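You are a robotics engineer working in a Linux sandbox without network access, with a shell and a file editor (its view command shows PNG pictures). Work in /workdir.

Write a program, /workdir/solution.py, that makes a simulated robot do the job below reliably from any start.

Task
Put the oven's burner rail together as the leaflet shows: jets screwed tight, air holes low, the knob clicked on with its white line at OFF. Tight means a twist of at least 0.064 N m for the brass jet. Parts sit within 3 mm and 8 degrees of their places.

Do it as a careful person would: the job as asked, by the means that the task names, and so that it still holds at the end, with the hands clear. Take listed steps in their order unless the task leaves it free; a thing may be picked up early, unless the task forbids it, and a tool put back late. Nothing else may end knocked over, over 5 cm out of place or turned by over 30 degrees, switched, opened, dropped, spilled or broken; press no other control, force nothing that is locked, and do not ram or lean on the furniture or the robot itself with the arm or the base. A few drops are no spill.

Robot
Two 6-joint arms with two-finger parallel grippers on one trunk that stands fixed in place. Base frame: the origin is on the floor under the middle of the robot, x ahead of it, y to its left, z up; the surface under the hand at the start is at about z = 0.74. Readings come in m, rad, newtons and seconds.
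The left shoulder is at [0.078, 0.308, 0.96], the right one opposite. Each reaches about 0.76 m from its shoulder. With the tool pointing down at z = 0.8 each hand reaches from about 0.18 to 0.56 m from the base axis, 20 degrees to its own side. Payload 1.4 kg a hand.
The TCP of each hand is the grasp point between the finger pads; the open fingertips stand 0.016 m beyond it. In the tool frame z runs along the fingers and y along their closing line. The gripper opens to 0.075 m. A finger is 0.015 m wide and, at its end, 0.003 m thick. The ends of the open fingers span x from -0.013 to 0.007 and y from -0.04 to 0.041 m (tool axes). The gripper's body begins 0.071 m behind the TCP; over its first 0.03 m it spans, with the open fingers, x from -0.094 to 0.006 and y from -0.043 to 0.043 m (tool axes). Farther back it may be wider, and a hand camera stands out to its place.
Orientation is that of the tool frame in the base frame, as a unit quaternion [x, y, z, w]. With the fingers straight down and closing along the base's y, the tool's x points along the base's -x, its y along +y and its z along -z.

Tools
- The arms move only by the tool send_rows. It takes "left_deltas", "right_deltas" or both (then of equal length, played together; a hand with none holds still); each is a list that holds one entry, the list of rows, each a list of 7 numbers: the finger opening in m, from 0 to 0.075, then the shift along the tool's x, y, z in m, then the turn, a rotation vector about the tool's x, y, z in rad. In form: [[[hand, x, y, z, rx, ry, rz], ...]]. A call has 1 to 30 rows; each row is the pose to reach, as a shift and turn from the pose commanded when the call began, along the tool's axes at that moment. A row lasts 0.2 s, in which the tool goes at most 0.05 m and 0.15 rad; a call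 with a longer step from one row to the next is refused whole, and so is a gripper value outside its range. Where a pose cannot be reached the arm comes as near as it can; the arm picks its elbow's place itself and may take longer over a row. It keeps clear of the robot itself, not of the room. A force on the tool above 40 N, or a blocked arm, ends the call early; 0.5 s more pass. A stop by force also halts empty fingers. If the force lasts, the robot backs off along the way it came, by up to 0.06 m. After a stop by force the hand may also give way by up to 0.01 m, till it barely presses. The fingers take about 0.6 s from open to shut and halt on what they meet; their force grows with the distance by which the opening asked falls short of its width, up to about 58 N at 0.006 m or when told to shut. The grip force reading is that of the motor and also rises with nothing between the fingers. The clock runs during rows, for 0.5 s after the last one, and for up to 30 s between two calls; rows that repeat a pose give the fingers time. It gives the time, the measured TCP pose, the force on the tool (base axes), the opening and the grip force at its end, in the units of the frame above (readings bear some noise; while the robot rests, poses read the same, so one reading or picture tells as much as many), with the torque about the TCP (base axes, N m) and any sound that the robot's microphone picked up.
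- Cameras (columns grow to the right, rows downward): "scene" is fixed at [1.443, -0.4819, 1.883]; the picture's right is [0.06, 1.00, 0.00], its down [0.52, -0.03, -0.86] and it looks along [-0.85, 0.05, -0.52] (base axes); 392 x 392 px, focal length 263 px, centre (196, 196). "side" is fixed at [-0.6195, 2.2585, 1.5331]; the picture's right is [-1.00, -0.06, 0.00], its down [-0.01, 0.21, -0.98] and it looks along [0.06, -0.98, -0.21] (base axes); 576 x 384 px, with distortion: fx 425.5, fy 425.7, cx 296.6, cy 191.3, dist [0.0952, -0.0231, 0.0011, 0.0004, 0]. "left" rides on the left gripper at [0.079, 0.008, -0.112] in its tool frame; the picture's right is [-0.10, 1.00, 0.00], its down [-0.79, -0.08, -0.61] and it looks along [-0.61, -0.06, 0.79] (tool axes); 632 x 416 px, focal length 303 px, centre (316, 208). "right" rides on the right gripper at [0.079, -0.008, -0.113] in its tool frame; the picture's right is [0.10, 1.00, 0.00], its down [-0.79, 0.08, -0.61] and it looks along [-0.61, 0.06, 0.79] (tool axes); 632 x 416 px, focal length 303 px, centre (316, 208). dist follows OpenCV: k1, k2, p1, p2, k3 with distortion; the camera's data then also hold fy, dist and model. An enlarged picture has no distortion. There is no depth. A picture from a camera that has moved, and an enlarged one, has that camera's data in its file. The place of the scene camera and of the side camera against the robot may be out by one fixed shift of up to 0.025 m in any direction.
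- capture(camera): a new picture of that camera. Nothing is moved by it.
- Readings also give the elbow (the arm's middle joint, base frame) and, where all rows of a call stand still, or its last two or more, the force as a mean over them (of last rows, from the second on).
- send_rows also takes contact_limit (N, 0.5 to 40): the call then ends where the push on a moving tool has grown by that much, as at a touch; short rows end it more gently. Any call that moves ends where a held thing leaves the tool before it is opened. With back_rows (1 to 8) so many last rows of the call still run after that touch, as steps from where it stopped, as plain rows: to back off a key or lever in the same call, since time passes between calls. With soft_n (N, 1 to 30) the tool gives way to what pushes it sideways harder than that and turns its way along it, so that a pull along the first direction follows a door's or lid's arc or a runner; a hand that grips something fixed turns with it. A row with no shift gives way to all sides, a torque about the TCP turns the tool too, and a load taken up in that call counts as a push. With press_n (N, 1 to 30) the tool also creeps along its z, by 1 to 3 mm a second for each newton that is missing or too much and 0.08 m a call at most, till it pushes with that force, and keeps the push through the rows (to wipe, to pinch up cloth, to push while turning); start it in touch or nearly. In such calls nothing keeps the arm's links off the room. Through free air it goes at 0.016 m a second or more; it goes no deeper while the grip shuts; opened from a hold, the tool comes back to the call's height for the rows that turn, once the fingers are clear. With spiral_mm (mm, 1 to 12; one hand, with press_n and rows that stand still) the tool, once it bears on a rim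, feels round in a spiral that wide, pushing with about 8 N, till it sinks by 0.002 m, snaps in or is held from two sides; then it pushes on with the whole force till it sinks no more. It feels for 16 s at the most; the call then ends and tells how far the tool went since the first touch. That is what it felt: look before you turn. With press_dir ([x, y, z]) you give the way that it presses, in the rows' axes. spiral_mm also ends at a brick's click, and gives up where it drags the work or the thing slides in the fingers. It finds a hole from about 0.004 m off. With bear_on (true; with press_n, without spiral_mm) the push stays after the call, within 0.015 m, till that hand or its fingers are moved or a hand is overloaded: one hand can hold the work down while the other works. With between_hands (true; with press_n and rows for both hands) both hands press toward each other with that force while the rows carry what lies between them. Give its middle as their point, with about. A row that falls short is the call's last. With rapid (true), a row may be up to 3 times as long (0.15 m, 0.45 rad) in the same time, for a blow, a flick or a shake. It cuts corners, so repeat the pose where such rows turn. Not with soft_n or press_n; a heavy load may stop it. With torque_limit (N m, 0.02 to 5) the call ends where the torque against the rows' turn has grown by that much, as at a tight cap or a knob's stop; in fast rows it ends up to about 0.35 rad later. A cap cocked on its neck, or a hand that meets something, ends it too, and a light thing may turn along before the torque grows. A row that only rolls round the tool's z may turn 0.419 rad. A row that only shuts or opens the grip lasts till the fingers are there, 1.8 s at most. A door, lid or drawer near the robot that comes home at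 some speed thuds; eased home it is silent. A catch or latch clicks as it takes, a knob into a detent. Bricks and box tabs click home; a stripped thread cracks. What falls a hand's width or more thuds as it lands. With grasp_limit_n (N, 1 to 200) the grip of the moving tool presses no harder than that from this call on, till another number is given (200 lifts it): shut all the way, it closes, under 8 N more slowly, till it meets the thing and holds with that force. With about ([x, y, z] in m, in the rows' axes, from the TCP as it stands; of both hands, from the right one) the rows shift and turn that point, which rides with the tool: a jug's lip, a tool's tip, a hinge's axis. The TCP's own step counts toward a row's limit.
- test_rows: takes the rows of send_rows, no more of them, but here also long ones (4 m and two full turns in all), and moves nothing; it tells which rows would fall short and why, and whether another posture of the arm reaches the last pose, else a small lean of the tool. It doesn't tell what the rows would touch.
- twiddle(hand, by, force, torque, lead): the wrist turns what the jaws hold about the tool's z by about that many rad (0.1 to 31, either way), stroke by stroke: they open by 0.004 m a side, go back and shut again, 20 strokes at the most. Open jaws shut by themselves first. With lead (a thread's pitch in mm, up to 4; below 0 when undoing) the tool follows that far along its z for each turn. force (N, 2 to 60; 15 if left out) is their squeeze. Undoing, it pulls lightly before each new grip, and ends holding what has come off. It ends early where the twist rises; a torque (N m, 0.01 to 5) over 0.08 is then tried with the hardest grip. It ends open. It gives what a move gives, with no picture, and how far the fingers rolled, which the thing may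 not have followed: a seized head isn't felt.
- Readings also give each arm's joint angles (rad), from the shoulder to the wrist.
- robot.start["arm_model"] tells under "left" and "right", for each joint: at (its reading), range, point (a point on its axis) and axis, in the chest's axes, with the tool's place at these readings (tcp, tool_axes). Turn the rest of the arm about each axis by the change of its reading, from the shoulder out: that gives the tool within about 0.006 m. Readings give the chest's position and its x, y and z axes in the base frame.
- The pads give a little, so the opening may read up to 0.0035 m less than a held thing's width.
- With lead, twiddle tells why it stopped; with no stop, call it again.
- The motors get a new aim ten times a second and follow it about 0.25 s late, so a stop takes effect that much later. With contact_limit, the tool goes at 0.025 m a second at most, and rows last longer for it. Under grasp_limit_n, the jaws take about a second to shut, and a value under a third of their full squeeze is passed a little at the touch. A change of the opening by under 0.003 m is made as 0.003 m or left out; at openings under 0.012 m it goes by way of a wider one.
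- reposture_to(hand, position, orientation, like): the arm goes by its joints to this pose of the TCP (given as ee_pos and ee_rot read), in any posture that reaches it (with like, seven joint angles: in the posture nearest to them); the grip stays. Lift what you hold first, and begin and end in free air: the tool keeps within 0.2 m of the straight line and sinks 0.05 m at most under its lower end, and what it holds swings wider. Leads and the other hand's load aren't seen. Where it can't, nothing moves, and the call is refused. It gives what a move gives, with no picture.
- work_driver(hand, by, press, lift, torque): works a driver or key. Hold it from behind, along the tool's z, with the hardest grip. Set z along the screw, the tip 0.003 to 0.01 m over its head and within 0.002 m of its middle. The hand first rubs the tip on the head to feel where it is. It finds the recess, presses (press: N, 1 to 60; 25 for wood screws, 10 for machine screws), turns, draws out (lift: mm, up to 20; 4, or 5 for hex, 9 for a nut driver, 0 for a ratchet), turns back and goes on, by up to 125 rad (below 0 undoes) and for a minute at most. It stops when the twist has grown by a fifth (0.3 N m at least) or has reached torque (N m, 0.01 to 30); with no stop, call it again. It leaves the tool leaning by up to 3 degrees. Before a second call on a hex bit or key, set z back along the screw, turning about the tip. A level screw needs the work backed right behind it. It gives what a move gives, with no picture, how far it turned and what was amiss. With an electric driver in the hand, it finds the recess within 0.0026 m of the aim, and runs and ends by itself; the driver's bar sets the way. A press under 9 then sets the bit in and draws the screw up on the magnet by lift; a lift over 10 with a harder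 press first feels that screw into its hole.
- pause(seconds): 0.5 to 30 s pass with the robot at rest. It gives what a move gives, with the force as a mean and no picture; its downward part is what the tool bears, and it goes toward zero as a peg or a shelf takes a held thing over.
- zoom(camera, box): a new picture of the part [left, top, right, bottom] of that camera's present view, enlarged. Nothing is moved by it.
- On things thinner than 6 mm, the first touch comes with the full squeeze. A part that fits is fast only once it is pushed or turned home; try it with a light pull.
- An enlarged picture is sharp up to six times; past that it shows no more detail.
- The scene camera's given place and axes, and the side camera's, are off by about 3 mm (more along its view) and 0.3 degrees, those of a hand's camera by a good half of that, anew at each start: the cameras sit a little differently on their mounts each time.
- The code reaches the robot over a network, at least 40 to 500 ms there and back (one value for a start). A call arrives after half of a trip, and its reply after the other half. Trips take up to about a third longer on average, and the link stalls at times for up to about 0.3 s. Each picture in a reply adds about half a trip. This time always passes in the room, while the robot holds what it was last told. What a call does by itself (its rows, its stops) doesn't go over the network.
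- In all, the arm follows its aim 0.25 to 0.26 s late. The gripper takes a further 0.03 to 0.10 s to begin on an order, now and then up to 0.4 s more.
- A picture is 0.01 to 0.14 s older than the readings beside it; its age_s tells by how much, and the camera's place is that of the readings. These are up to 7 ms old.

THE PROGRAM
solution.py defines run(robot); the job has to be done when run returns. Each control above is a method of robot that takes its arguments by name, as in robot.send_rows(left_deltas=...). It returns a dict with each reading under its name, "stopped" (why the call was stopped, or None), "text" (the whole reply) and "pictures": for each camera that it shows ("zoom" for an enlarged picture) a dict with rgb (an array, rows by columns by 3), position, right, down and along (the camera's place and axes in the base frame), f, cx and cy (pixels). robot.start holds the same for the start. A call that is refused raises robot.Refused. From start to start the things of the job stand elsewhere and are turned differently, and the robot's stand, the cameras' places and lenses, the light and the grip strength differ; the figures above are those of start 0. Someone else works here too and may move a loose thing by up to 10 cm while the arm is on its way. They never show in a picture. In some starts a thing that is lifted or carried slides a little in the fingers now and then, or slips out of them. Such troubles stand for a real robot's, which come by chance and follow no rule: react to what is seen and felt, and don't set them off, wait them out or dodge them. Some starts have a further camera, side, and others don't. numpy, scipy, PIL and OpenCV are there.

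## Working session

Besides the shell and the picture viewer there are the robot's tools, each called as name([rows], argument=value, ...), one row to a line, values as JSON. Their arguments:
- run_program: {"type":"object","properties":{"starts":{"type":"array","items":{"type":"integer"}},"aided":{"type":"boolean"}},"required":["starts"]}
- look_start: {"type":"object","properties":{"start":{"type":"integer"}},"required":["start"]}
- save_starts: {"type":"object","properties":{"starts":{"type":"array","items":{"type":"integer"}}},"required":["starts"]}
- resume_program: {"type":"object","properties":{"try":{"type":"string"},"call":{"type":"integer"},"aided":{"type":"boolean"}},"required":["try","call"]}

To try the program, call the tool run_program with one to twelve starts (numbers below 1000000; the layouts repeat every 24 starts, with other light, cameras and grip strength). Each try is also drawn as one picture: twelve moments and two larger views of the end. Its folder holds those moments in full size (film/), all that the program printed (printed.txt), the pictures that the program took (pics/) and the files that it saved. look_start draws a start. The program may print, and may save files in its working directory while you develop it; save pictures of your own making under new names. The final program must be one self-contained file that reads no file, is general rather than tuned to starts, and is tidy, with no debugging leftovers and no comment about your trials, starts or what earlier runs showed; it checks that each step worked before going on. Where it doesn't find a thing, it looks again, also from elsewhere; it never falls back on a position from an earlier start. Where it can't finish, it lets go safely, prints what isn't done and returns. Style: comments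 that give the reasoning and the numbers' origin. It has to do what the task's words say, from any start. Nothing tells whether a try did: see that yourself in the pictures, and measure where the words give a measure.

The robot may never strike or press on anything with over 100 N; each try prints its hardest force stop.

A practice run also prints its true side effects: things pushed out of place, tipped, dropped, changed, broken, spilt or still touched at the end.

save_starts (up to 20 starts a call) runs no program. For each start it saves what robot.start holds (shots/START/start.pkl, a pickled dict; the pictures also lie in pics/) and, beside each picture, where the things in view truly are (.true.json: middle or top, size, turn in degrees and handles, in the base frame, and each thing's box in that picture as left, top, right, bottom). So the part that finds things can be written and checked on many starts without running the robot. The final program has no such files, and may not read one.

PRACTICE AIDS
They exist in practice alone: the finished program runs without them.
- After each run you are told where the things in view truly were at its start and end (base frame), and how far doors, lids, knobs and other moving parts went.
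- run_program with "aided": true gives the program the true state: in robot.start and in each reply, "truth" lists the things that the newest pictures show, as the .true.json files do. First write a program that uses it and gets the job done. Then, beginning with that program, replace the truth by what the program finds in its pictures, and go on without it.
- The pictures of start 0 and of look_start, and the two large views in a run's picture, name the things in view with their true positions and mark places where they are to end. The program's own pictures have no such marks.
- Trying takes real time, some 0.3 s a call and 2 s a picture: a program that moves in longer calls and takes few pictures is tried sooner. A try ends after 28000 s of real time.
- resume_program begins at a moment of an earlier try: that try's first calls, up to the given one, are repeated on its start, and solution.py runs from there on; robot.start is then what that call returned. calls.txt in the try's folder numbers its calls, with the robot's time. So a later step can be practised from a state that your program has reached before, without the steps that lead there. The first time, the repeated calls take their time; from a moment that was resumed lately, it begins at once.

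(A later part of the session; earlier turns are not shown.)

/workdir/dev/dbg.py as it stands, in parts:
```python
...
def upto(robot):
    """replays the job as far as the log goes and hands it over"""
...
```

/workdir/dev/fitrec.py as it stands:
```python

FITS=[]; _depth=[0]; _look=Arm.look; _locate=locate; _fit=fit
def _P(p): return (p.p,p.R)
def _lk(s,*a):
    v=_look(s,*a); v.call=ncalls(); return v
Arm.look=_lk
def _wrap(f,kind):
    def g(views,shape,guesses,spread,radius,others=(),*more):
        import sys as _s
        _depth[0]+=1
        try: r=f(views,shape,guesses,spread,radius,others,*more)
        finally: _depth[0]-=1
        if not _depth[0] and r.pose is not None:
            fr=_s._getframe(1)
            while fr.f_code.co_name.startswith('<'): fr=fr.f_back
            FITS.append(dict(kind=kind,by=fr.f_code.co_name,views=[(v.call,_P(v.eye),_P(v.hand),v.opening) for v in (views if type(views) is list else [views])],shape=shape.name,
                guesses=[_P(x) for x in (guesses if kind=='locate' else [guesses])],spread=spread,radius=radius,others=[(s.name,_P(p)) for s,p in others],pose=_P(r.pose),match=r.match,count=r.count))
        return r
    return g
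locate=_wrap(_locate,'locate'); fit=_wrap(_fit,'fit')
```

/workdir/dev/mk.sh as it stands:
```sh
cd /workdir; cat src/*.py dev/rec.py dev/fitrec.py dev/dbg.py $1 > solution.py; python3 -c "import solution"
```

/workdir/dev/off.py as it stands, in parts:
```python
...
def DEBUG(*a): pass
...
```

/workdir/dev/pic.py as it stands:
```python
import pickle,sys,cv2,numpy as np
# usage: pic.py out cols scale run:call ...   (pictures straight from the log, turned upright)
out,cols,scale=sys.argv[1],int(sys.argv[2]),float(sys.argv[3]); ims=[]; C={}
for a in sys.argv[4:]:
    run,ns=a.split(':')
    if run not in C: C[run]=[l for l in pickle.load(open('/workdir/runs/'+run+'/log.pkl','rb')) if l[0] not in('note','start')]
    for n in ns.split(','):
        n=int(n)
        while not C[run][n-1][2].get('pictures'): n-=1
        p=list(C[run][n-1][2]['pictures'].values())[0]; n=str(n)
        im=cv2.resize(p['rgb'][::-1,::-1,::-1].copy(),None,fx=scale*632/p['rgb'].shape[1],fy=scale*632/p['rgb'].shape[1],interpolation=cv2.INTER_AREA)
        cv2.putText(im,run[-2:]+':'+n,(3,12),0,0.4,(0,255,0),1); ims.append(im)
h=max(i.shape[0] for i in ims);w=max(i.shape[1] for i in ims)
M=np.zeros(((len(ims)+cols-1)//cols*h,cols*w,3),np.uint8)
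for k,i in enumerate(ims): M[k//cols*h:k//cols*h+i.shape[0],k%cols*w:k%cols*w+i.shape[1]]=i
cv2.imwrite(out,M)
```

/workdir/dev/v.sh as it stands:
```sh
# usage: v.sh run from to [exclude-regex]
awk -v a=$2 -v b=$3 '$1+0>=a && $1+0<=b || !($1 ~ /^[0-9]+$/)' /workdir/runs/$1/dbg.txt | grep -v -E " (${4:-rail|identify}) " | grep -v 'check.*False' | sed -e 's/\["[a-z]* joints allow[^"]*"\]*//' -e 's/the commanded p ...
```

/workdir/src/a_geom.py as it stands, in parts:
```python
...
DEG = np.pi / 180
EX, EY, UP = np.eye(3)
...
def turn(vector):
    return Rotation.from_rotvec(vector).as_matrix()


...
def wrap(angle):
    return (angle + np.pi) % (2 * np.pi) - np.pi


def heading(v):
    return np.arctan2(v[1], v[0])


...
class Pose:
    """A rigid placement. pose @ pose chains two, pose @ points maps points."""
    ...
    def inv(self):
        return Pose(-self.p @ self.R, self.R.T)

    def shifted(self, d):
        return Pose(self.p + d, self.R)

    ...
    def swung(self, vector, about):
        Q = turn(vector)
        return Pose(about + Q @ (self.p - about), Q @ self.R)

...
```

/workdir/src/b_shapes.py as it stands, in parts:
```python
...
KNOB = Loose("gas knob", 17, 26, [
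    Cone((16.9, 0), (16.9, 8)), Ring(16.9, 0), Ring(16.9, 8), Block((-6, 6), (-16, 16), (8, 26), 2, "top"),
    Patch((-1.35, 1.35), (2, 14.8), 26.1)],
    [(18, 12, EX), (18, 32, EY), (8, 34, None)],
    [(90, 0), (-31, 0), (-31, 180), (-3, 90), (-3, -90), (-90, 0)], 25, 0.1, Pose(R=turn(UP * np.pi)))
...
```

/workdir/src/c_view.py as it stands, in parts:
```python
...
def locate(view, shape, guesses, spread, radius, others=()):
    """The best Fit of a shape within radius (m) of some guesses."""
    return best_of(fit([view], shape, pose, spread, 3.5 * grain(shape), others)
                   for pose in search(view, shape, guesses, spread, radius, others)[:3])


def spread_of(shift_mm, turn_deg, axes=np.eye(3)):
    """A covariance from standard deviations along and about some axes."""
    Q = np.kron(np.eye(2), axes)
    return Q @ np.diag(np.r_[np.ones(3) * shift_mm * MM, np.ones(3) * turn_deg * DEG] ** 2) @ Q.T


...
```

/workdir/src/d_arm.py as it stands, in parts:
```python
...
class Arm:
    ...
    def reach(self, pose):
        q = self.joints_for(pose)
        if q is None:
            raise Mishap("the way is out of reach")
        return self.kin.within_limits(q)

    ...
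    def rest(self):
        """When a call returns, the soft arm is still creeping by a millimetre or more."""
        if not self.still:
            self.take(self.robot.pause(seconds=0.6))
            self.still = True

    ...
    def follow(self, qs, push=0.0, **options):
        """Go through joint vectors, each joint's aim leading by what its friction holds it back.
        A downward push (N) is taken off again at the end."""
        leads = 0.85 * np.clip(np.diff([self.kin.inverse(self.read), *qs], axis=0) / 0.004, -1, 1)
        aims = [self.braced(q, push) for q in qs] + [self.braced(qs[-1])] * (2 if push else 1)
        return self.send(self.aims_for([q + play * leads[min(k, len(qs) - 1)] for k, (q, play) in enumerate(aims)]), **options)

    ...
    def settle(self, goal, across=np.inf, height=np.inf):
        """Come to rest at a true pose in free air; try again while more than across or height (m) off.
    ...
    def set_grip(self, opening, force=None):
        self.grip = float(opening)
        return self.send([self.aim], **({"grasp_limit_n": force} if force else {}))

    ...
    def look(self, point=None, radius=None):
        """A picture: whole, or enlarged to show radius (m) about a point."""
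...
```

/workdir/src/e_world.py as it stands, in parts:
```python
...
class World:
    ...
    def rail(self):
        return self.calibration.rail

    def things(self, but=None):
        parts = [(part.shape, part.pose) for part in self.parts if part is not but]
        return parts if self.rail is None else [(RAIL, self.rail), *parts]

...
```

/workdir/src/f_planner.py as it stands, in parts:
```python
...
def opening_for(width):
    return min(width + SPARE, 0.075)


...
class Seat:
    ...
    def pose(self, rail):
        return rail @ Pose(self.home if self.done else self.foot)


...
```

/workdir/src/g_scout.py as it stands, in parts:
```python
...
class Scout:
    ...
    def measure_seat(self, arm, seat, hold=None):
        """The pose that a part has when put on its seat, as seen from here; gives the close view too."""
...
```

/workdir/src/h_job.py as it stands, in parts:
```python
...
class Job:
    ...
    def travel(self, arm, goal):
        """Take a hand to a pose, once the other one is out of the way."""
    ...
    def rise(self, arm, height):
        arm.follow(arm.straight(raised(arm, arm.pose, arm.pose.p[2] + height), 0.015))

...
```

run_program(starts=[55,57,59,62,65,76], aided=true)

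```text
start 55: the program ran to its end; ended at 2172 s after 799 calls; force stops 0; side effects: none; picture: runs/032_start55/film.png
truly, at the start (base frame, m): burner rail middle [0.625, 0.267, 0.763], turned -91.0 degrees; long mixer tube middle [0.501, 0.278, 0.777], turned 152.0 degrees; large burner head middle [0.594, -0.018, 0.753], turned 87.0 degrees; short mixer tube middle [0.396, 0.47, 0.765], turned -46.0 degrees; small burner head middle [0.407, -0.011, 0.753], turned 119.0 degrees; long mixer tube middle [0.399, 0.24, 0.777], turned 11.0 degrees; large burner head middle [0.474, 0.097, 0.753], turned 18.0 degrees; brass jet middle [0.49, 0.497, 0.749], turned -119.0 degrees; brass jet middle [0.444, 0.401, 0.749], turned -122.0 degrees; brass jet middle [0.503, 0.18, 0.749], turned -59.0 degrees; gas knob middle [0.385, 0.099, 0.753], turned -92.0 degrees
truly, at the end (base frame, m): burner rail middle [0.625, 0.267, 0.763], turned -91.0 degrees; long mixer tube middle [0.656, 0.351, 0.815], turned 138.0 degrees; large burner head middle [0.655, 0.181, 0.854], turned 161.0 degrees; short mixer tube middle [0.654, 0.267, 0.803], turned -136.0 degrees; small burner head middle [0.655, 0.267, 0.829], turned 74.0 degrees; long mixer tube middle [0.654, 0.182, 0.815], turned 41.0 degrees; large burner head middle [0.655, 0.352, 0.854], turned 37.0 degrees; gas knob middle [0.588, 0.225, 0.783], turned -90.0 degrees; grill bar middle [0.465, 0.655, 0.75], turned -90.0 degrees; grill bar middle [0.465, 0.705, 0.75], turned -90.0 degrees; grill bar middle [0.465, 0.755, 0.75], turned -90.0 degrees
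truly, parts that move: mailer tuck flap turns from 90 (shut) to 0 (open) degrees: -0 at the start, -0 to -0 on the way, -0 at the end
The burner rail is put together.
mishaps 3 wall 2797

start 57: the program ran to its end; ended at 2002 s after 752 calls; force stops 0; side effects: none; picture: runs/032_start57/film.png
truly, at the start (base frame, m): burner rail middle [0.465, 0.111, 0.763], turned -67.0 degrees; long mixer tube middle [0.424, 0.383, 0.777], turned -174.0 degrees; large burner head middle [0.296, -0.139, 0.753], turned 109.0 degrees; short mixer tube middle [0.318, 0.283, 0.765], turned 14.0 degrees; small burner head middle [0.34, -0.237, 0.753], turned 52.0 degrees; long mixer tube middle [0.543, 0.336, 0.777], turned -19.0 degrees; large burner head middle [0.433, -0.23, 0.753], turned -16.0 degrees; brass jet middle [0.297, 0.21, 0.749], turned 66.0 degrees; brass jet middle [0.297, -0.018, 0.749], turned -121.0 degrees; brass jet middle [0.314, 0.121, 0.749], turned 124.0 degrees; gas knob middle [0.367, -0.091, 0.753], turned 6.0 degrees; grill bar middle [0.365, 0.505, 0.75], turned -90.0 degrees; grill bar middle [0.365, 0.555, 0.75], turned -90.0 degrees; grill bar middle [0.365, 0.605, 0.75], turned -90.0 degrees; grease cup middle [0.35, 0.7, 0.758], turned -90.0 degrees; coal grate middle [0.561, 0.505, 0.751], turned -90.0 degrees
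truly, at the end (base frame, m): burner rail middle [0.465, 0.111, 0.763], turned -67.0 degrees; long mixer tube middle [0.461, 0.201, 0.815], turned 164.0 degrees; large burner head middle [0.46, 0.201, 0.854], turned -108.0 degrees; short mixer tube middle [0.493, 0.122, 0.803], turned -101.0 degrees; small burner head middle [0.494, 0.121, 0.829], turned 16.0 degrees; long mixer tube middle [0.526, 0.043, 0.815], turned -57.0 degrees; large burner head middle [0.527, 0.044, 0.854], turned 22.0 degrees; gas knob middle [0.449, 0.058, 0.783], turned -67.0 degrees; grill bar middle [0.365, 0.505, 0.75], turned -90.0 degrees; grill bar middle [0.365, 0.555, 0.75], turned -90.0 degrees; grill bar middle [0.365, 0.605, 0.75], turned -90.0 degrees; grease cup middle [0.35, 0.7, 0.758], turned -90.0 degrees; grease gutter middle [0.285, 0.8, 0.748], turned -90.0 degrees; coal grate middle [0.561, 0.505, 0.751], turned -90.0 degrees; table grill middle [0.501, 0.8, 0.792], turned -90.0 degrees
The burner rail is put together.
mishaps 1 wall 2758

start 59: the program ran to its end; ended at 1591 s after 663 calls; force stops 0; side effects: none; picture: runs/032_start59/film.png
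truly, at the start (base frame, m): burner rail middle [0.429, 0.154, 0.763], turned -88.0 degrees; long mixer tube middle [0.29, 0.354, 0.777], turned 4.0 degrees; large burner head middle [0.258, 0.023, 0.753], turned 173.0 degrees; short mixer tube middle [0.279, 0.194, 0.765], turned -139.0 degrees; small burner head middle [0.275, -0.088, 0.753], turned -24.0 degrees; long mixer tube middle [0.535, 0.191, 0.777], turned -39.0 degrees; large burner head middle [0.416, -0.074, 0.753], turned -104.0 degrees; brass jet middle [0.292, 0.411, 0.749], turned 71.0 degrees; brass jet middle [0.285, 0.301, 0.749], turned 137.0 degrees; brass jet middle [0.278, 0.146, 0.749], turned -69.0 degrees; gas knob middle [0.308, 0.094, 0.753], turned -80.0 degrees; leaflet middle [0.667, 0.202, 0.873], turned -90.0 degrees; grill bar middle [0.315, 0.605, 0.75], turned -90.0 degrees
truly, at the end (base frame, m): burner rail middle [0.429, 0.154, 0.763], turned -88.0 degrees; long mixer tube middle [0.462, 0.069, 0.815], turned 65.0 degrees; large burner head middle [0.461, 0.068, 0.854], turned 38.0 degrees; short mixer tube middle [0.459, 0.154, 0.803], turned -124.0 degrees; small burner head middle [0.459, 0.154, 0.829], turned -98.0 degrees; long mixer tube middle [0.457, 0.239, 0.815], turned -56.0 degrees; large burner head middle [0.456, 0.239, 0.854], turned -73.0 degrees; gas knob middle [0.395, 0.11, 0.783], turned -84.0 degrees; grill bar middle [0.315, 0.605, 0.75], turned -90.0 degrees; grill bar middle [0.315, 0.655, 0.75], turned -90.0 degrees; grill bar middle [0.315, 0.705, 0.75], turned -90.0 degrees; grease cup middle [0.3, 0.8, 0.758], turned -90.0 degrees; coal grate middle [0.511, 0.605, 0.751], turned -90.0 degrees
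truly, parts that move: mailer tuck flap turns from 90 (shut) to 0 (open) degrees: -0 at the start, -0 to -0 on the way, -0 at the end
The burner rail is put together.
mishaps 0 wall 2139

start 62: the program ran to its end; ended at 1573 s after 686 calls; force stops 0; side effects: none; picture: runs/032_start62/film.png
truly, at the start (base frame, m): burner rail middle [0.45, 0.215, 0.763], turned -91.0 degrees; long mixer tube middle [0.397, 0.456, 0.777], turned -22.0 degrees; large burner head middle [0.279, -0.063, 0.753], turned -166.0 degrees; short mixer tube middle [0.34, 0.141, 0.765], turned -93.0 degrees; small burner head middle [0.317, -0.156, 0.753], turned 19.0 degrees; long mixer tube middle [0.225, 0.279, 0.777], turned -70.0 degrees; large burner head middle [0.484, -0.061, 0.753], turned 62.0 degrees; brass jet middle [0.347, 0.393, 0.749], turned -2.0 degrees; brass jet middle [0.302, 0.242, 0.749], turned -7.0 degrees; brass jet middle [0.349, 0.226, 0.749], turned -136.0 degrees; gas knob middle [0.247, 0.137, 0.753], turned -61.0 degrees; leaflet middle [0.651, 0.2, 0.873], turned -88.0 degrees; grill bar middle [0.315, 0.605, 0.75], turned -90.0 degrees
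truly, at the end (base frame, m): burner rail middle [0.45, 0.215, 0.763], turned -91.0 degrees; long mixer tube middle [0.483, 0.299, 0.815], turned -54.0 degrees; large burner head middle [0.479, 0.129, 0.854], turned 102.0 degrees; short mixer tube middle [0.479, 0.214, 0.803], turned -67.0 degrees; small burner head middle [0.48, 0.214, 0.829], turned 77.0 degrees; long mixer tube middle [0.479, 0.129, 0.815], turned -151.0 degrees; large burner head middle [0.482, 0.299, 0.854], turned 104.0 degrees; brass jet middle [0.478, 0.129, 0.789], turned -128.0 degrees; brass jet middle [0.48, 0.214, 0.789], turned -35.0 degrees; brass jet middle [0.482, 0.299, 0.789], turned 26.0 degrees; gas knob middle [0.413, 0.173, 0.783], turned -106.0 degrees; grill bar middle [0.315, 0.605, 0.75], turned -90.0 degrees; grill bar middle [0.315, 0.655, 0.75], turned -90.0 degrees; grill bar middle [0.315, 0.705, 0.75], turned -90.0 degrees; grease cup middle [0.3, 0.8, 0.758], turned -90.0 degrees; coal grate middle [0.511, 0.605, 0.751], turned -90.0 degrees
The burner rail is put together.
mishaps 2 wall 2240

start 65: the program ran to its end; ended at 2216 s after 892 calls; force stops 0; side effects: none; picture: runs/032_start65/film.png
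truly, at the start (base frame, m): burner rail middle [0.609, 0.179, 0.763], turned -98.0 degrees; long mixer tube middle [0.683, 0.426, 0.777], turned 93.0 degrees; large burner head middle [0.453, -0.046, 0.753], turned -54.0 degrees; short mixer tube middle [0.558, 0.396, 0.765], turned -96.0 degrees; small burner head middle [0.377, 0.09, 0.753], turned 155.0 degrees; long mixer tube middle [0.443, 0.506, 0.777], turned 94.0 degrees; large burner head middle [0.598, -0.075, 0.753], turned 38.0 degrees; brass jet middle [0.415, 0.216, 0.749], turned -130.0 degrees; brass jet middle [0.472, 0.229, 0.749], turned 9.0 degrees; brass jet middle [0.489, 0.024, 0.751], turned -120.0 degrees; gas knob middle [0.49, 0.142, 0.753], turned 174.0 degrees; grill bar middle [0.465, 0.605, 0.75], turned -90.0 degrees; grill bar middle [0.465, 0.655, 0.75], turned -90.0 degrees; grill bar middle [0.465, 0.705, 0.75], turned -90.0 degrees
truly, at the end (base frame, m): burner rail middle [0.609, 0.179, 0.763], turned -98.0 degrees; long mixer tube middle [0.628, 0.09, 0.815], turned 84.0 degrees; large burner head middle [0.65, 0.259, 0.854], turned -47.0 degrees; short mixer tube middle [0.638, 0.175, 0.803], turned -123.0 degrees; small burner head middle [0.638, 0.175, 0.829], turned -153.0 degrees; long mixer tube middle [0.65, 0.259, 0.815], turned 64.0 degrees; large burner head middle [0.627, 0.09, 0.854], turned 91.0 degrees; gas knob middle [0.568, 0.141, 0.783], turned -97.0 degrees; grill bar middle [0.465, 0.605, 0.75], turned -90.0 degrees; grill bar middle [0.465, 0.655, 0.75], turned -90.0 degrees; grill bar middle [0.465, 0.705, 0.75], turned -90.0 degrees; grease cup middle [0.45, 0.8, 0.758], turned -90.0 degrees
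The burner rail is put together.
mishaps 5 wall 3056

start 76: the program ran to its end; ended at 1953 s after 796 calls; force stops 0; side effects: none; picture: runs/032_start76/film.png
truly, at the start (base frame, m): burner rail middle [0.553, 0.229, 0.763], turned -92.0 degrees; long mixer tube middle [0.4, 0.33, 0.777], turned -70.0 degrees; large burner head middle [0.46, -0.073, 0.753], turned -77.0 degrees; short mixer tube middle [0.458, 0.404, 0.765], turned -165.0 degrees; small burner head middle [0.361, 0.035, 0.753], turned 176.0 degrees; long mixer tube middle [0.383, 0.444, 0.777], turned -75.0 degrees; large burner head middle [0.596, 0.022, 0.753], turned 64.0 degrees; brass jet middle [0.444, 0.305, 0.749], turned -96.0 degrees; brass jet middle [0.36, 0.237, 0.749], turned -67.0 degrees; brass jet middle [0.453, 0.208, 0.749], turned 3.0 degrees; gas knob middle [0.374, 0.13, 0.753], turned -98.0 degrees; grill bar middle [0.415, 0.655, 0.75], turned -90.0 degrees
truly, at the end (base frame, m): burner rail middle [0.552, 0.229, 0.763], turned -92.0 degrees; long mixer tube middle [0.585, 0.312, 0.815], turned -29.0 degrees; large burner head middle [0.579, 0.143, 0.854], turned -5.0 degrees; short mixer tube middle [0.581, 0.228, 0.803], turned -152.0 degrees; small burner head middle [0.582, 0.228, 0.829], turned -82.0 degrees; long mixer tube middle [0.58, 0.143, 0.815], turned -79.0 degrees; large burner head middle [0.584, 0.313, 0.854], turned 91.0 degrees; gas knob middle [0.515, 0.188, 0.783], turned -92.0 degrees; grill bar middle [0.415, 0.655, 0.75], turned -90.0 degrees; grill bar middle [0.415, 0.705, 0.75], turned -90.0 degrees; grill bar middle [0.415, 0.755, 0.75], turned -90.0 degrees; grease cup middle [0.4, 0.85, 0.758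], turned -90.0 degrees
The burner rail is put together.
mishaps 3 wall 2671
```

```bash
cd /workdir; for s in 55 57 59 62 65 76; do echo "== $s"; grep -E ' (mishap|replan) ' runs/032_start$s/dbg.txt | cut -c1-170; done; tail -45 runs/032_start62/dbg.txt | cut -c1-220
```

```text
== 55
213 566s mishap stopped in row 5 (left hand): the held thing left the tool; the commanded pose is now the measured one
716 1984s mishap the rail doesn't show
722 1996s mishap the rail doesn't show
== 57
343 974s mishap the fingers didn't close on the brass jet as planned
== 59
== 62
477 1114s mishap the arm fell short
635 1470s mishap the arm fell short
== 65
525 1346s mishap the last mixer tube may be the wrong way round
573 1462s mishap the long mixer tube doesn't show in the fingers
579 1475s mishap the long mixer tube doesn't show in the fingers
608 1544s mishap the long mixer tube doesn't show in the fingers
794 1996s mishap the rail doesn't show
== 76
166 424s mishap the fingers didn't close on the brass jet as planned
364 956s mishap the last jet didn't go on
405 1058s mishap the last jet didn't go on
619 1426s vote gakn 2
621 1432s settle [1.7,-1.3,0.5] w0.54 op30
622 1434s grip 11.2 35.8
623 1435s set [300.9,137.2,769.7] az-30 t-0 el90
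626 1451s settle [-1.6,0.3,-1.4] w1.06 op11
627 1451s hold 0.87 change [-0.0,-3.4,-0.4] [0.3,0.2,-0.2] at [2.2,-1.6,29.1]
628 1455s at [1.7,-0.9,0.8] [-0.3,-0.5,-0.2] F[-1.7,1.9,-0.2] T[-0.01,-0.05,-0.02] op11.0  
632 1458s check gakn 0.89 n156 [302.0,138.2,754.0] el89 (True,) true[307.0,148.0,753.0] y-119 t0
632 1458s vote gakn 2
632 1458s plan right gakn [295.9,141.7,767.6] az-30 t45 w12
635 1470s mishap the arm fell short
636 1472s plan left gakn [300.7,140.5,761.7] az-60 t20 w34
640 1483s rail 0.70 n152
640 1483s check gakn 0.79 n52 [302.6,137.7,751.7] el89 (False,) true[307.0,148.0,753.0] y-119 t0
642 1490s settle [-0.1,-0.7,1.1] w-0.42 op52
643 1490s check gakn 0.87 n154 [302.7,138.5,753.5] el89 (True,) true[307.0,148.0,753.0] y-119 t0
643 1490s vote gakn 2
645 1496s settle [-0.4,-0.2,-0.1] w0.42 op52
646 1498s grip 31.9 37.1
650 1507s settle [-0.2,0.2,-0.2] w-0.18 op32
652 1507s hold 0.62 change [-0.7,-1.7,-1.0] [0.0,0.7,-0.0] at [3.6,-1.1,19.4]
652 1507s rail 0.77 n396
654 1514s settle [1.3,0.2,1.7] w-0.10 op32
656 1514s hold 0.61 change [-0.4,-0.0,0.2] [-0.0,-0.9,-0.1] at [3.2,-1.1,19.6]
656 1514s rail 0.80 n354
658 1522s settle [0.5,0.5,0.3] w-0.11 op32
659 1528s at [-0.3,-0.1,-3.1] [-0.2,0.1,-0.4] F[-0.9,1.0,-1.3] T[-0.07,-0.03,-0.09] op31.9  
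662 1529s hold 0.62 change [0.3,0.1,-0.2] [-0.2,0.5,0.1] at [3.5,-1.0,19.5]
662 1529s rail 0.82 n323
662 1529s seated knob [-0.8,0.5,-2.9]
663 1536s at [-0.6,0.6,-3.9] [-0.1,0.3,0.1] F[-2.1,1.0,-2.2] T[-0.08,-0.03,-0.03] op31.9  
664 1540s at [-0.2,0.7,-5.9] [-0.2,0.2,0.2] F[0.7,0.4,-5.1] T[-0.01,-0.13,-0.02] op31.9  ['heard: snap']
669 1544s rail 0.76 n409
669 1544s standing knob 0.72 [-0.2,0.2,-6.0] [0.3,-0.3,3.3] true[413.0,173.0,783.0] y-106 t0
673 1550s rail 0.76 n251
673 1550s base 0.40 [-0.1,-0.1,0.0] [-0.0,0.0,0.0]
673 1550s standing first burner head 0.92 [-1.0,-0.0,-0.3] [-0.1,-0.6,-0.0] true[482.0,299.0,854.0] y104 t0
677 1556s rail 0.88 n275
677 1556s base 0.46 [-0.4,0.5,-0.2] [-0.1,-0.0,0.0]
677 1556s standing middle burner head 0.85 [0.1,0.0,-0.4] [-0.4,-0.5,-0.0] true[480.0,214.0,829.0] y77 t0
681 1561s rail 0.81 n207
681 1561s base 0.52 [0.5,0.4,0.1] [-0.1,0.0,0.0]
681 1561s standing last burner head 0.92 [0.5,0.2,-0.8] [-0.5,-0.3,0.0] true[479.0,129.0,854.0] y102 t0
685 1567s rail 0.83 n379
685 1567s standing knob 0.71 [-0.1,0.1,-6.2] [0.1,-0.3,0.6] true[413.0,173.0,783.0] y-106 t0
```

View /workdir/runs/032_start62/film.png

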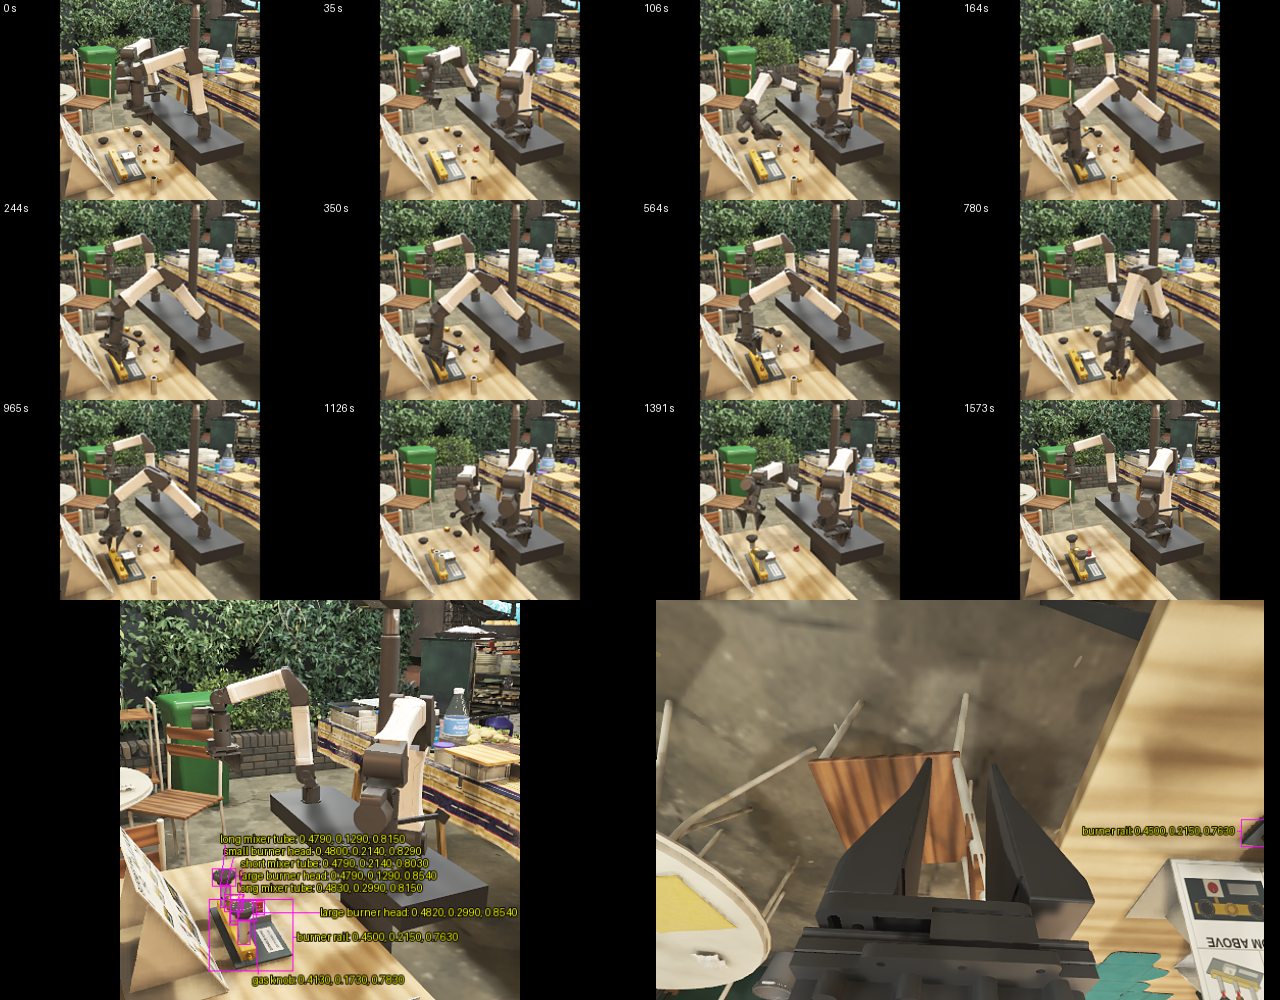

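```bash
cd /workdir; python3 dev/pic.py /tmp/a.png 3 0.65 032_start62:643,652,656,662,669,685; cat dev/fl.py dev/off.py | head -80
```

```text
# loader of recorded fits
exec(open('/workdir/dev/off.py').read())
import os
SH={s.name:s for s in [*KIT,RAIL]}
class Run:
    def __init__(s,run):
        s.run=run; L=pickle.load(open('/workdir/runs/%s/log.pkl'%run,'rb')); s.calls=[L[0]]+[l for l in L if l[0] not in('note','start')]
        f='/workdir/runs/%s/fits.pkl'%run
        s.fits=pickle.load(open(f if os.path.exists(f) else '/tmp/fits_%s.pkl'%run,'rb'))
        for f in s.fits: f['call']=max(v[0] for v in f['views']); f['run']=s
    def view(s,v):
        r=s.calls[v[0]]; pic=r[2]['pictures']['zoom' if r[0]=='zoom' else r[1]['camera']]
        return View(pic,Pose(*v[1]),Pose(*v[2]),v[3])
def VS(f): return [f['run'].view(v) for v in f['views']]
def OT(f): return [(SH[n],Pose(*p)) for n,p in f['others']]
def GS(f): return [Pose(*g) for g in f['guesses']]
def tag(f): return '%s:%d'%(f['run'].run.split('start')[1],f['call'])
import pickle,sys,glob,json,time
for f in sorted(glob.glob('/workdir/src/[a-h]_*.py')): exec(compile(open(f).read(),f,'exec'))
np.set_printoptions(linewidth=200,suppress=True,precision=1)
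def DEBUG(*a): pass
class Fake:
    """plays whole pictures of a log; zoom by resampling"""
    def __init__(s,run):
        s.L=pickle.load(open(run+'/log.pkl','rb')); s.start=s.L[0][2]; s.nz=0
    def stops(s):
        last=s.start
        for k,a,r in s.L[1:]:
            if k=='note': continue
            if 'left_ee_pos' in r: last=r
            if k=='capture': s.pic=r['pictures'][a['camera']]; yield a['camera'],last
    def capture(s,camera): return {'pictures':{camera:s.pic}}
    def zoom(s,camera,box):
        s.nz+=1
        p=s.pic;l,t,r,b=box;k=632/(r-l)
        im=cv2.resize(p['rgb'][t:b,l:r],None,fx=k,fy=k,interpolation=cv2.INTER_CUBIC)
        return {'pictures':{'zoom':dict(p,rgb=im,f=p['f']*k,cx=(p['cx']-l)*k,cy=(p['cy']-t)*k)}}
def truth(start):
    th={}
    for f in glob.glob(f'/workdir/shots/{start%24}/pics/*.true.json'):
        for t in json.load(open(f))['things']: th[(t['name'],tuple(t.get('centre',t.get('top'))))]=t
    return list(th.values())
def draw(view,items,txt=''):
    im=view.rgb[...,::-1].copy()
    for shape,pose in items:
        for p in view.outline(shape,pose,[(s,q) for s,q in items if q is not pose],spacing=5)[1]: cv2.circle(im,(int(p[0]*8),int(p[1]*8)),5,(0,255,0),-1,cv2.LINE_AA,3)
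    im=im[::-1,::-1].copy(); cv2.putText(im,txt,(3,14),0,.5,(255,255,0),1); return im
def sheet(ims,cols,scale=1,out='/tmp/m1.png'):
    ims=[cv2.resize(i,None,fx=scale,fy=scale,interpolation=cv2.INTER_AREA) for i in ims]
    h=max(i.shape[0] for i in ims);w=max(i.shape[1] for i in ims);M=np.zeros((-(-len(ims)//cols)*h,cols*w,3),np.uint8)
    for k,i in enumerate(ims): M[k//cols*h:k//cols*h+i.shape[0],k%cols*w:k%cols*w+i.shape[1]]=i
    cv2.imwrite(out,M)
def surveyed(st,verbose=False):
    R=Fake(f'/workdir/runs/020_start{st}'); cal=Calibration(); W=World(cal); S=Scout(W); A={s:Arm(R,s,cal) for s in('left','right')}
    views=[];o=''
    for side,last in R.stops():
        arm=A[side]; arm.take(last); v=arm.look(); F=S.sight_rail(arm,[v]); o+=' %d'%(F is not None)
        if side in cal.sighted: views.append(v)
    return R,W,A,views,o
def drawq(view,shape,pose,others=(),txt=''):
    """outline coloured by how well each point matches: green good, red off, blue no edge"""
    im=view.rgb[...,::-1].copy(); pts,u,n=view.outline(shape,pose,others); size=view.pixel_size(pose@shape.mid)
    off,h=view.find_edges(u,n,3,shape.yellow(pts)); err=np.hypot(0.4,0.12*MM/size)
    for p,o,hh in zip(u,off,h): cv2.circle(im,(int(p[0]*8),int(p[1]*8)),12,(255,0,0) if hh<0.07 else (0,255,0) if abs(o)<1.5*err else (0,0,255),-1,cv2.LINE_AA,3)
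    im=im[::-1,::-1].copy(); cv2.putText(im,txt,(3,14),0,.5,(255,255,0),1); return im
```

View /tmp/a.png

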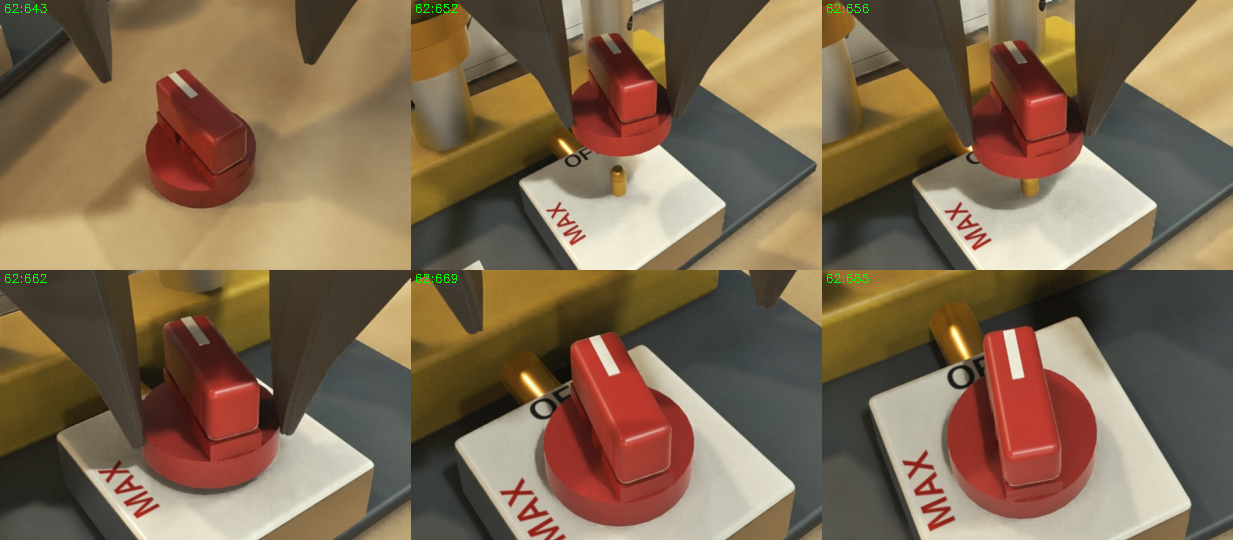

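```bash
cd /workdir; cat dev/rec.py; cat > dev/x_knob.py <<'EOF'
def yawfit(job,arm):
    seat=job.seats[-1]
    target,view=job.scout.measure_seat(arm,seat)
    f=locate(view,KNOB,[target@Pose(R=turn(UP*a*DEG)) for a in range(-32,33,8)],spread_of(np.array([2,2,4]),np.array([3,3,6])),0.012,job.world.things(seat.part)[1:])
    DEBUG('standing',seat,f,target); return f
def main(robot):
    job=upto(robot); seat=job.seats[-1]; arm=job.arms[0]
    f=yawfit(job,arm); part=seat.part; part.pose=f.pose
    picks=[p for p in job.planner.picks(part) if p[2].width<0.013 and p[2].arm is arm]
    c,hand,hold=picks[0]; DEBUG('plan',hold,hand)
    arm.grip=opening_for(hold.width); job.travel(arm,hand.shifted(UP*0.03)); arm.settle(hand.shifted(UP*0.02))
    f=yawfit(job,arm); hand=f.pose@hold.pose.inv(); arm.settle(hand,0.002,0.002)
    arm.set_grip(0,20); DEBUG('at',arm,hand); arm.look(f.pose@KNOB.mid,0.035)
    a=wrap(heading(job.world.rail.R[:,0])-heading(f.pose.R[:,0]))
    way=[hand.swung(UP*a*k/8,f.pose.p) for k in range(1,9)]
    st=arm.follow([arm.reach(h) for h in way],torque_limit=0.1); arm.rest(); DEBUG('at',arm,way[-1],st); arm.look(f.pose@KNOB.mid,0.035)
    arm.set_grip(opening_for(hold.width)); job.rise(arm,0.03); yawfit(job,arm)
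EOF
sh dev/mk.sh dev/x_knob.py; echo "032_start62 685" > replay.txt; tail -3 runs/032_start62/calls.txt | cut -c1-150
```

```text
import pickle as _pk, os as _os
LOG=[]
class Rec:
    """logs all calls; with /workdir/replay.txt ('run N') the first N calls are answered from that run's log"""
    def __init__(s,robot):
        s._r=robot; s.start=robot.start; s.Refused=robot.Refused; s.old=[]
        if 'arm_model' not in robot.start or _os.path.exists('/workdir/replay.txt'):
            run,n=open('/workdir/replay.txt').read().split()
            L=_pk.load(open('/workdir/runs/'+run+'/log.pkl','rb')); s.start=L[0][2]
            s.old=[l for l in L if l[0] not in('note','start')][:int(n)]
        LOG.append(('start',{},s.start))
    def __getattr__(s,n):
        f=getattr(s._r,n)
        def g(**kw):
            if s.old:
                k,kw0,r=s.old.pop(0); assert k==n,('replay differs',ncalls(),k,n); kw=kw0
                if not s.old: print('--- live from call',ncalls()+1)
            else: r=f(**kw)
            LOG.append((n,kw,r)); return r
        return g
def note(*a): LOG.append(('note',a,None))
def ncalls(): return sum(1 for l in LOG if l[0] not in('note','start'))
def dump(): _pk.dump(LOG,open('log.pkl','wb'))
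np.set_printoptions(linewidth=200,suppress=True,precision=1)
def show(e): return '%s mm %s deg'%(e[:3]*1e3,np.degrees(e[3:]))
684 1567.1 s capture
685 1567.2 s zoom
686 1573.4 s send_rows
```

resume_program(try="032_start62", call=685, aided=true)

```text
start 62: the program ran to its end; ended at 1626 s after 21 calls; force stops 0; side effects: none; picture: runs/033_start62/film.png
truly, at the start (base frame, m): burner rail middle [0.45, 0.215, 0.763], turned -91.0 degrees; long mixer tube middle [0.397, 0.456, 0.777], turned -22.0 degrees; large burner head middle [0.279, -0.063, 0.753], turned -166.0 degrees; short mixer tube middle [0.34, 0.141, 0.765], turned -93.0 degrees; small burner head middle [0.317, -0.156, 0.753], turned 19.0 degrees; long mixer tube middle [0.225, 0.279, 0.777], turned -70.0 degrees; large burner head middle [0.484, -0.061, 0.753], turned 62.0 degrees; brass jet middle [0.347, 0.393, 0.749], turned -2.0 degrees; brass jet middle [0.302, 0.242, 0.749], turned -7.0 degrees; brass jet middle [0.349, 0.226, 0.749], turned -136.0 degrees; gas knob middle [0.247, 0.137, 0.753], turned -61.0 degrees; leaflet middle [0.651, 0.2, 0.873], turned -88.0 degrees; grill bar middle [0.315, 0.605, 0.75], turned -90.0 degrees
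truly, at the end (base frame, m): burner rail middle [0.45, 0.215, 0.763], turned -91.0 degrees; long mixer tube middle [0.483, 0.299, 0.815], turned -54.0 degrees; large burner head middle [0.479, 0.129, 0.854], turned 102.0 degrees; short mixer tube middle [0.479, 0.214, 0.803], turned -67.0 degrees; small burner head middle [0.48, 0.214, 0.829], turned 77.0 degrees; long mixer tube middle [0.479, 0.129, 0.815], turned -151.0 degrees; large burner head middle [0.482, 0.299, 0.854], turned 104.0 degrees; brass jet middle [0.478, 0.129, 0.789], turned -128.0 degrees; brass jet middle [0.48, 0.214, 0.789], turned -35.0 degrees; brass jet middle [0.482, 0.299, 0.789], turned 26.0 degrees; gas knob middle [0.413, 0.173, 0.783], turned -103.0 degrees; leaflet middle [0.651, 0.2, 0.873], turned -88.0 degrees; grill bar middle [0.315, 0.605, 0.75], turned -90.0 degrees
--- live from call 685
mishaps 2 wall 1829
```

```bash
cd /workdir; rm replay.txt; cat runs/033_start62/dbg.txt | cut -c1-240; cat runs/033_start62/printed.txt | tail -5
```

```text
687 1567s rail 0.83 n378
687 1567s standing knob 0.91 [-0.1,0.1,-6.3] [0.3,-0.4,-13.7] true[413.0,173.0,783.0] y-106 t0
687 1567s plan left gakn [407.1,164.3,798.7] az-16 t28 w12
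690 1608s settle [1.3,-0.3,1.0] w-0.16 op30
692 1608s rail 0.74 n464
692 1608s standing knob 0.90 [-0.4,0.1,-6.2] [0.2,-0.2,-14.1] true[413.0,173.0,783.0] y-106 t0
694 1616s settle [0.8,-0.2,-0.0] w-0.19 op30
695 1618s at [0.9,0.3,-0.0] [0.2,-0.1,0.1] F[0.7,-0.6,0.1] T[0.0,0.11,0.03] op11.4  
700 1622s at [0.9,1.2,-0.1] [0.2,-0.1,-11.7] F[0.5,0.3,0.2] T[0.02,0.16,-0.01] op11.4 (True,) 
706 1626s rail 0.77 n449
706 1626s standing knob 0.90 [-0.3,0.1,-6.2] [0.2,-0.2,-12.1] true[413.0,173.0,783.0] y-103 t0
--- live from call 685
mishaps 2 wall 1829
```

```bash
cd /workdir; python3 - <<'EOF'
s=open('dev/x_knob.py').read()
a=s.index("    arm.set_grip(0,20)")
s=s[:a]+'''    for lim in (0.15,0.25,0.4):
        arm.set_grip(0,30); DEBUG('at',arm,hand)
        a=wrap(heading(job.world.rail.R[:,0])-heading(f.pose.R[:,0]))
        way=[hand.swung(UP*a*k/8,f.pose.p) for k in range(1,9)]
        st=arm.follow([arm.reach(h) for h in way],torque_limit=lim); arm.rest(); DEBUG('at',arm,way[-1],st,lim); arm.look(f.pose@KNOB.mid,0.035)
        arm.set_grip(opening_for(hold.width)); f=yawfit(job,arm); hand=f.pose@hold.pose.inv()
        if abs(wrap(heading(job.world.rail.R[:,0])-heading(f.pose.R[:,0])))<3*DEG: break
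        arm.settle(hand,0.002,0.002)
    job.rise(arm,0.03); yawfit(job,arm)
'''
open('dev/x_knob.py','w').write(s)
EOF
sh dev/mk.sh dev/x_knob.py; echo "032_start62 685" > replay.txt
```

```text
(no output)
```

resume_program(try="032_start62", call=685, aided=true)

```text
start 62: the program ran to its end; ended at 1644 s after 32 calls; force stops 0; side effects: none; picture: runs/034_start62/film.png
truly, at the start (base frame, m): burner rail middle [0.45, 0.215, 0.763], turned -91.0 degrees; long mixer tube middle [0.397, 0.456, 0.777], turned -22.0 degrees; large burner head middle [0.279, -0.063, 0.753], turned -166.0 degrees; short mixer tube middle [0.34, 0.141, 0.765], turned -93.0 degrees; small burner head middle [0.317, -0.156, 0.753], turned 19.0 degrees; long mixer tube middle [0.225, 0.279, 0.777], turned -70.0 degrees; large burner head middle [0.484, -0.061, 0.753], turned 62.0 degrees; brass jet middle [0.347, 0.393, 0.749], turned -2.0 degrees; brass jet middle [0.302, 0.242, 0.749], turned -7.0 degrees; brass jet middle [0.349, 0.226, 0.749], turned -136.0 degrees; gas knob middle [0.247, 0.137, 0.753], turned -61.0 degrees; leaflet middle [0.651, 0.2, 0.873], turned -88.0 degrees; grill bar middle [0.315, 0.605, 0.75], turned -90.0 degrees
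truly, at the end (base frame, m): burner rail middle [0.45, 0.215, 0.763], turned -91.0 degrees; long mixer tube middle [0.483, 0.299, 0.815], turned -54.0 degrees; large burner head middle [0.479, 0.129, 0.854], turned 102.0 degrees; short mixer tube middle [0.479, 0.214, 0.803], turned -67.0 degrees; small burner head middle [0.48, 0.214, 0.829], turned 77.0 degrees; long mixer tube middle [0.479, 0.129, 0.815], turned -151.0 degrees; large burner head middle [0.482, 0.299, 0.854], turned 104.0 degrees; gas knob middle [0.413, 0.173, 0.783], turned -92.0 degrees; leaflet middle [0.651, 0.2, 0.873], turned -88.0 degrees
--- live from call 685
mishaps 2 wall 292
```

```bash
cd /workdir; rm replay.txt; cat runs/034_start62/dbg.txt | cut -c1-240
```

```text
687 1567s rail 0.82 n378
687 1567s standing knob 0.91 [-0.1,0.1,-6.3] [0.3,-0.4,-13.7] true[413.0,173.0,783.0] y-106 t0
687 1567s plan left gakn [407.2,164.3,798.7] az-16 t28 w12
690 1608s settle [0.5,0.4,0.9] w-0.24 op30
692 1608s rail 0.73 n468
692 1608s standing knob 0.90 [-0.4,0.1,-6.2] [0.2,-0.2,-14.2] true[413.0,173.0,783.0] y-106 t0
694 1616s settle [-0.3,-0.0,-0.3] w0.05 op30
695 1617s at [0.2,1.4,-0.5] [0.4,-0.1,0.1] F[-0.4,-0.3,-0.1] T[0.03,-0.01,0.02] op11.4  
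698 1621s at [-0.1,2.1,-0.1] [0.3,-0.1,-10.2] F[0.8,-0.7,-0.5] T[0.01,0.04,0.02] op11.4 (True,0.15) 
703 1623s rail 0.77 n386
703 1623s standing knob 0.90 [0.0,0.1,-6.3] [0.1,-0.2,-10.4] true[413.0,173.0,783.0] y-102 t0
705 1630s settle [0.5,0.2,-0.3] w-0.28 op31
706 1632s at [0.9,1.7,-0.3] [0.2,0.0,0.1] F[0.9,0.0,0.5] T[0.03,-0.06,0.02] op11.4  
708 1637s at [0.1,0.5,-0.1] [-0.4,-0.1,-0.5] F[-3.0,2.4,0.6] T[0.04,0.01,-0.11] op11.4 (False,0.25) 
713 1639s rail 0.79 n408
713 1639s standing knob 0.90 [-0.3,0.1,-6.2] [0.2,0.1,-0.6] true[413.0,173.0,783.0] y-92 t0
717 1644s rail 0.77 n434
717 1644s standing knob 0.91 [-0.4,0.1,-6.1] [0.3,0.0,-0.7] true[413.0,173.0,783.0] y-92 t0
```

```bash
cd /workdir; W=170 sh dev/v.sh 032_start76 150 185 'vote'; echo; W=170 sh dev/v.sh 032_start76 325 425 'vote|settle'
```

```text
152 391s rail 0.00 n0
154 397s settle [0.7,-2.4,-5.8] w0.50 op36
155 397s check brje 0.78 n122 [353.5,240.0,752.7] el0 (True,) true[360.0,237.0,749.0] y-67 t90
157 403s settle [-0.8,-2.8,-4.3] w-0.48 op36
159 409s settle [-1.3,-1.9,-4.4] w0.38 op36
161 414s settle [-0.3,-0.7,-2.6] w-0.55 op36
163 420s settle [1.7,3.5,12.6] w-1.11 op36
164 422s grip 0.0 37.7
166 424s mishap the fingers didn't close on the brass jet as planned
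167 426s plan right brje [356.1,233.6,763.6] az112 t45 w18
170 447s rail 0.00 n0
172 454s settle [1.2,0.2,3.2] w-0.68 op36
173 454s check brje 0.77 n122 [356.4,240.2,751.6] el-0 (True,) true[362.0,238.0,749.0] y23 t90
175 460s settle [-0.8,-1.2,-0.5] w-0.59 op36
176 461s grip 16.6 37.7
177 463s set [350.7,218.8,761.0] az-180 t-38 el90
181 480s settle [-0.4,-1.4,-7.7] w0.77 op17
182 480s hold 0.70 change [5.3,4.1,1.3] [-0.4,0.2,-0.4] at [-0.7,2.9,21.8]
183 484s at [1.9,4.9,12.6] [1.2,-0.6,0.2] F[-2.9,-10.5,2.3] T[0.03,-0.08,-0.03] op16.6  

326 866s check brje 0.73 n124 [398.8,218.5,751.7] el90 (True,) true[399.0,222.0,751.0] y-130 t0
329 874s grip 16.9 38.2
335 885s hold 0.77 change [-0.6,0.5,-0.2] [0.0,-0.8,-0.0] at [3.4,1.1,21.1]
335 885s rail 0.85 n417
339 892s hold 0.75 change [0.1,0.0,0.0] [-0.0,0.2,0.0] at [3.5,1.1,21.1]
339 892s rail 0.84 n379
342 907s at [0.8,-0.2,2.0] [-0.1,-0.1,-0.3] F[-8.4,2.9,-1.6] T[-0.03,-0.04,-0.06] op16.7  
345 908s hold 0.79 change [-0.0,0.1,-0.3] [0.0,-0.8,-0.0] at [3.5,1.1,20.8]
345 908s rail 0.87 n313
345 908s seated last jet [0.3,0.1,3.2]
351 929s at [4.7,-2.4,11.8] [-0.7,-1.3,-0.2] F[-4.8,1.3,0.6] T[-0.05,-0.03,-0.08] op16.7  
354 930s hold 0.74 change [-0.2,-0.0,0.1] [-0.1,-0.1,0.0] at [3.3,1.1,20.9]
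354 930s rail 0.82 n421
354 930s seated last jet [5.9,-3.2,11.3]
360 951s at [1.0,0.1,2.5] [0.1,-0.2,-0.1] F[-8.1,2.9,-0.8] T[-0.03,-0.13,0.03] op16.7  
363 952s hold 0.77 change [-0.1,-0.0,-0.2] [0.3,-0.9,-0.1] at [3.1,1.1,20.7]
363 952s rail 0.87 n315
363 952s seated last jet [0.4,0.1,3.8]
364 956s mishap the last jet didn't go on
370 966s hold 0.78 change [0.1,-0.0,0.0] [0.0,0.2,-0.0] at [3.2,1.1,20.7]
370 966s rail 0.84 n518
374 974s hold 0.77 change [-0.3,0.0,0.1] [-0.3,-1.1,0.1] at [2.9,1.1,20.8]
374 974s rail 0.90 n398
383 1006s at [0.7,-1.0,3.4] [-0.1,-0.2,-0.0] F[-9.3,2.1,0.1] T[-0.03,-0.05,-0.01] op16.7  
386 1007s hold 0.77 change [-0.1,-0.0,-0.1] [0.2,-0.4,-0.0] at [2.8,1.0,20.7]
386 1007s rail 0.91 n401
386 1007s seated last jet [1.8,-0.6,5.0]
392 1029s at [0.8,0.6,3.0] [-0.0,-0.2,-0.2] F[-8.6,2.6,-0.6] T[-0.04,-0.08,-0.06] op16.7  
395 1030s hold 0.76 change [-0.0,0.0,-0.1] [0.1,-0.4,-0.0] at [2.7,1.1,20.6]
395 1030s rail 0.91 n388
395 1030s seated last jet [0.7,-0.2,3.7]
401 1052s at [1.1,-0.7,4.1] [-0.1,-0.2,-0.0] F[-8.3,2.5,0.0] T[-0.08,-0.09,-0.03] op16.7  
404 1053s hold 0.76 change [-0.1,-0.0,-0.1] [0.0,-0.4,-0.0] at [2.7,1.0,20.5]
404 1053s rail 0.91 n387
404 1053s seated last jet [0.9,-0.3,4.4]
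405 1058s mishap the last jet didn't go on
406 1059s set [357.9,259.4,761.4] az-15 t10 el90
410 1071s hold 0.73 change [-0.0,0.1,0.0] [-0.1,-0.1,0.0] at [2.6,1.1,20.5]
411 1075s at [2.4,-0.9,1.6] [-0.0,-0.4,-0.2] F[-3.2,1.6,0.1] T[0.02,-0.06,-0.06] op16.7  
415 1079s check brje 0.72 n119 [361.4,258.5,751.8] el90 (True,) true[361.0,262.0,751.0] y-124 t0
415 1079s plan left brje [359.3,254.9,762.1] az60 t28 w18
418 1085s rail 0.79 n148
421 1092s check brje 0.72 n120 [360.8,258.8,751.5] el90 (True,) true[361.0,262.0,751.0] y-124 t0
```

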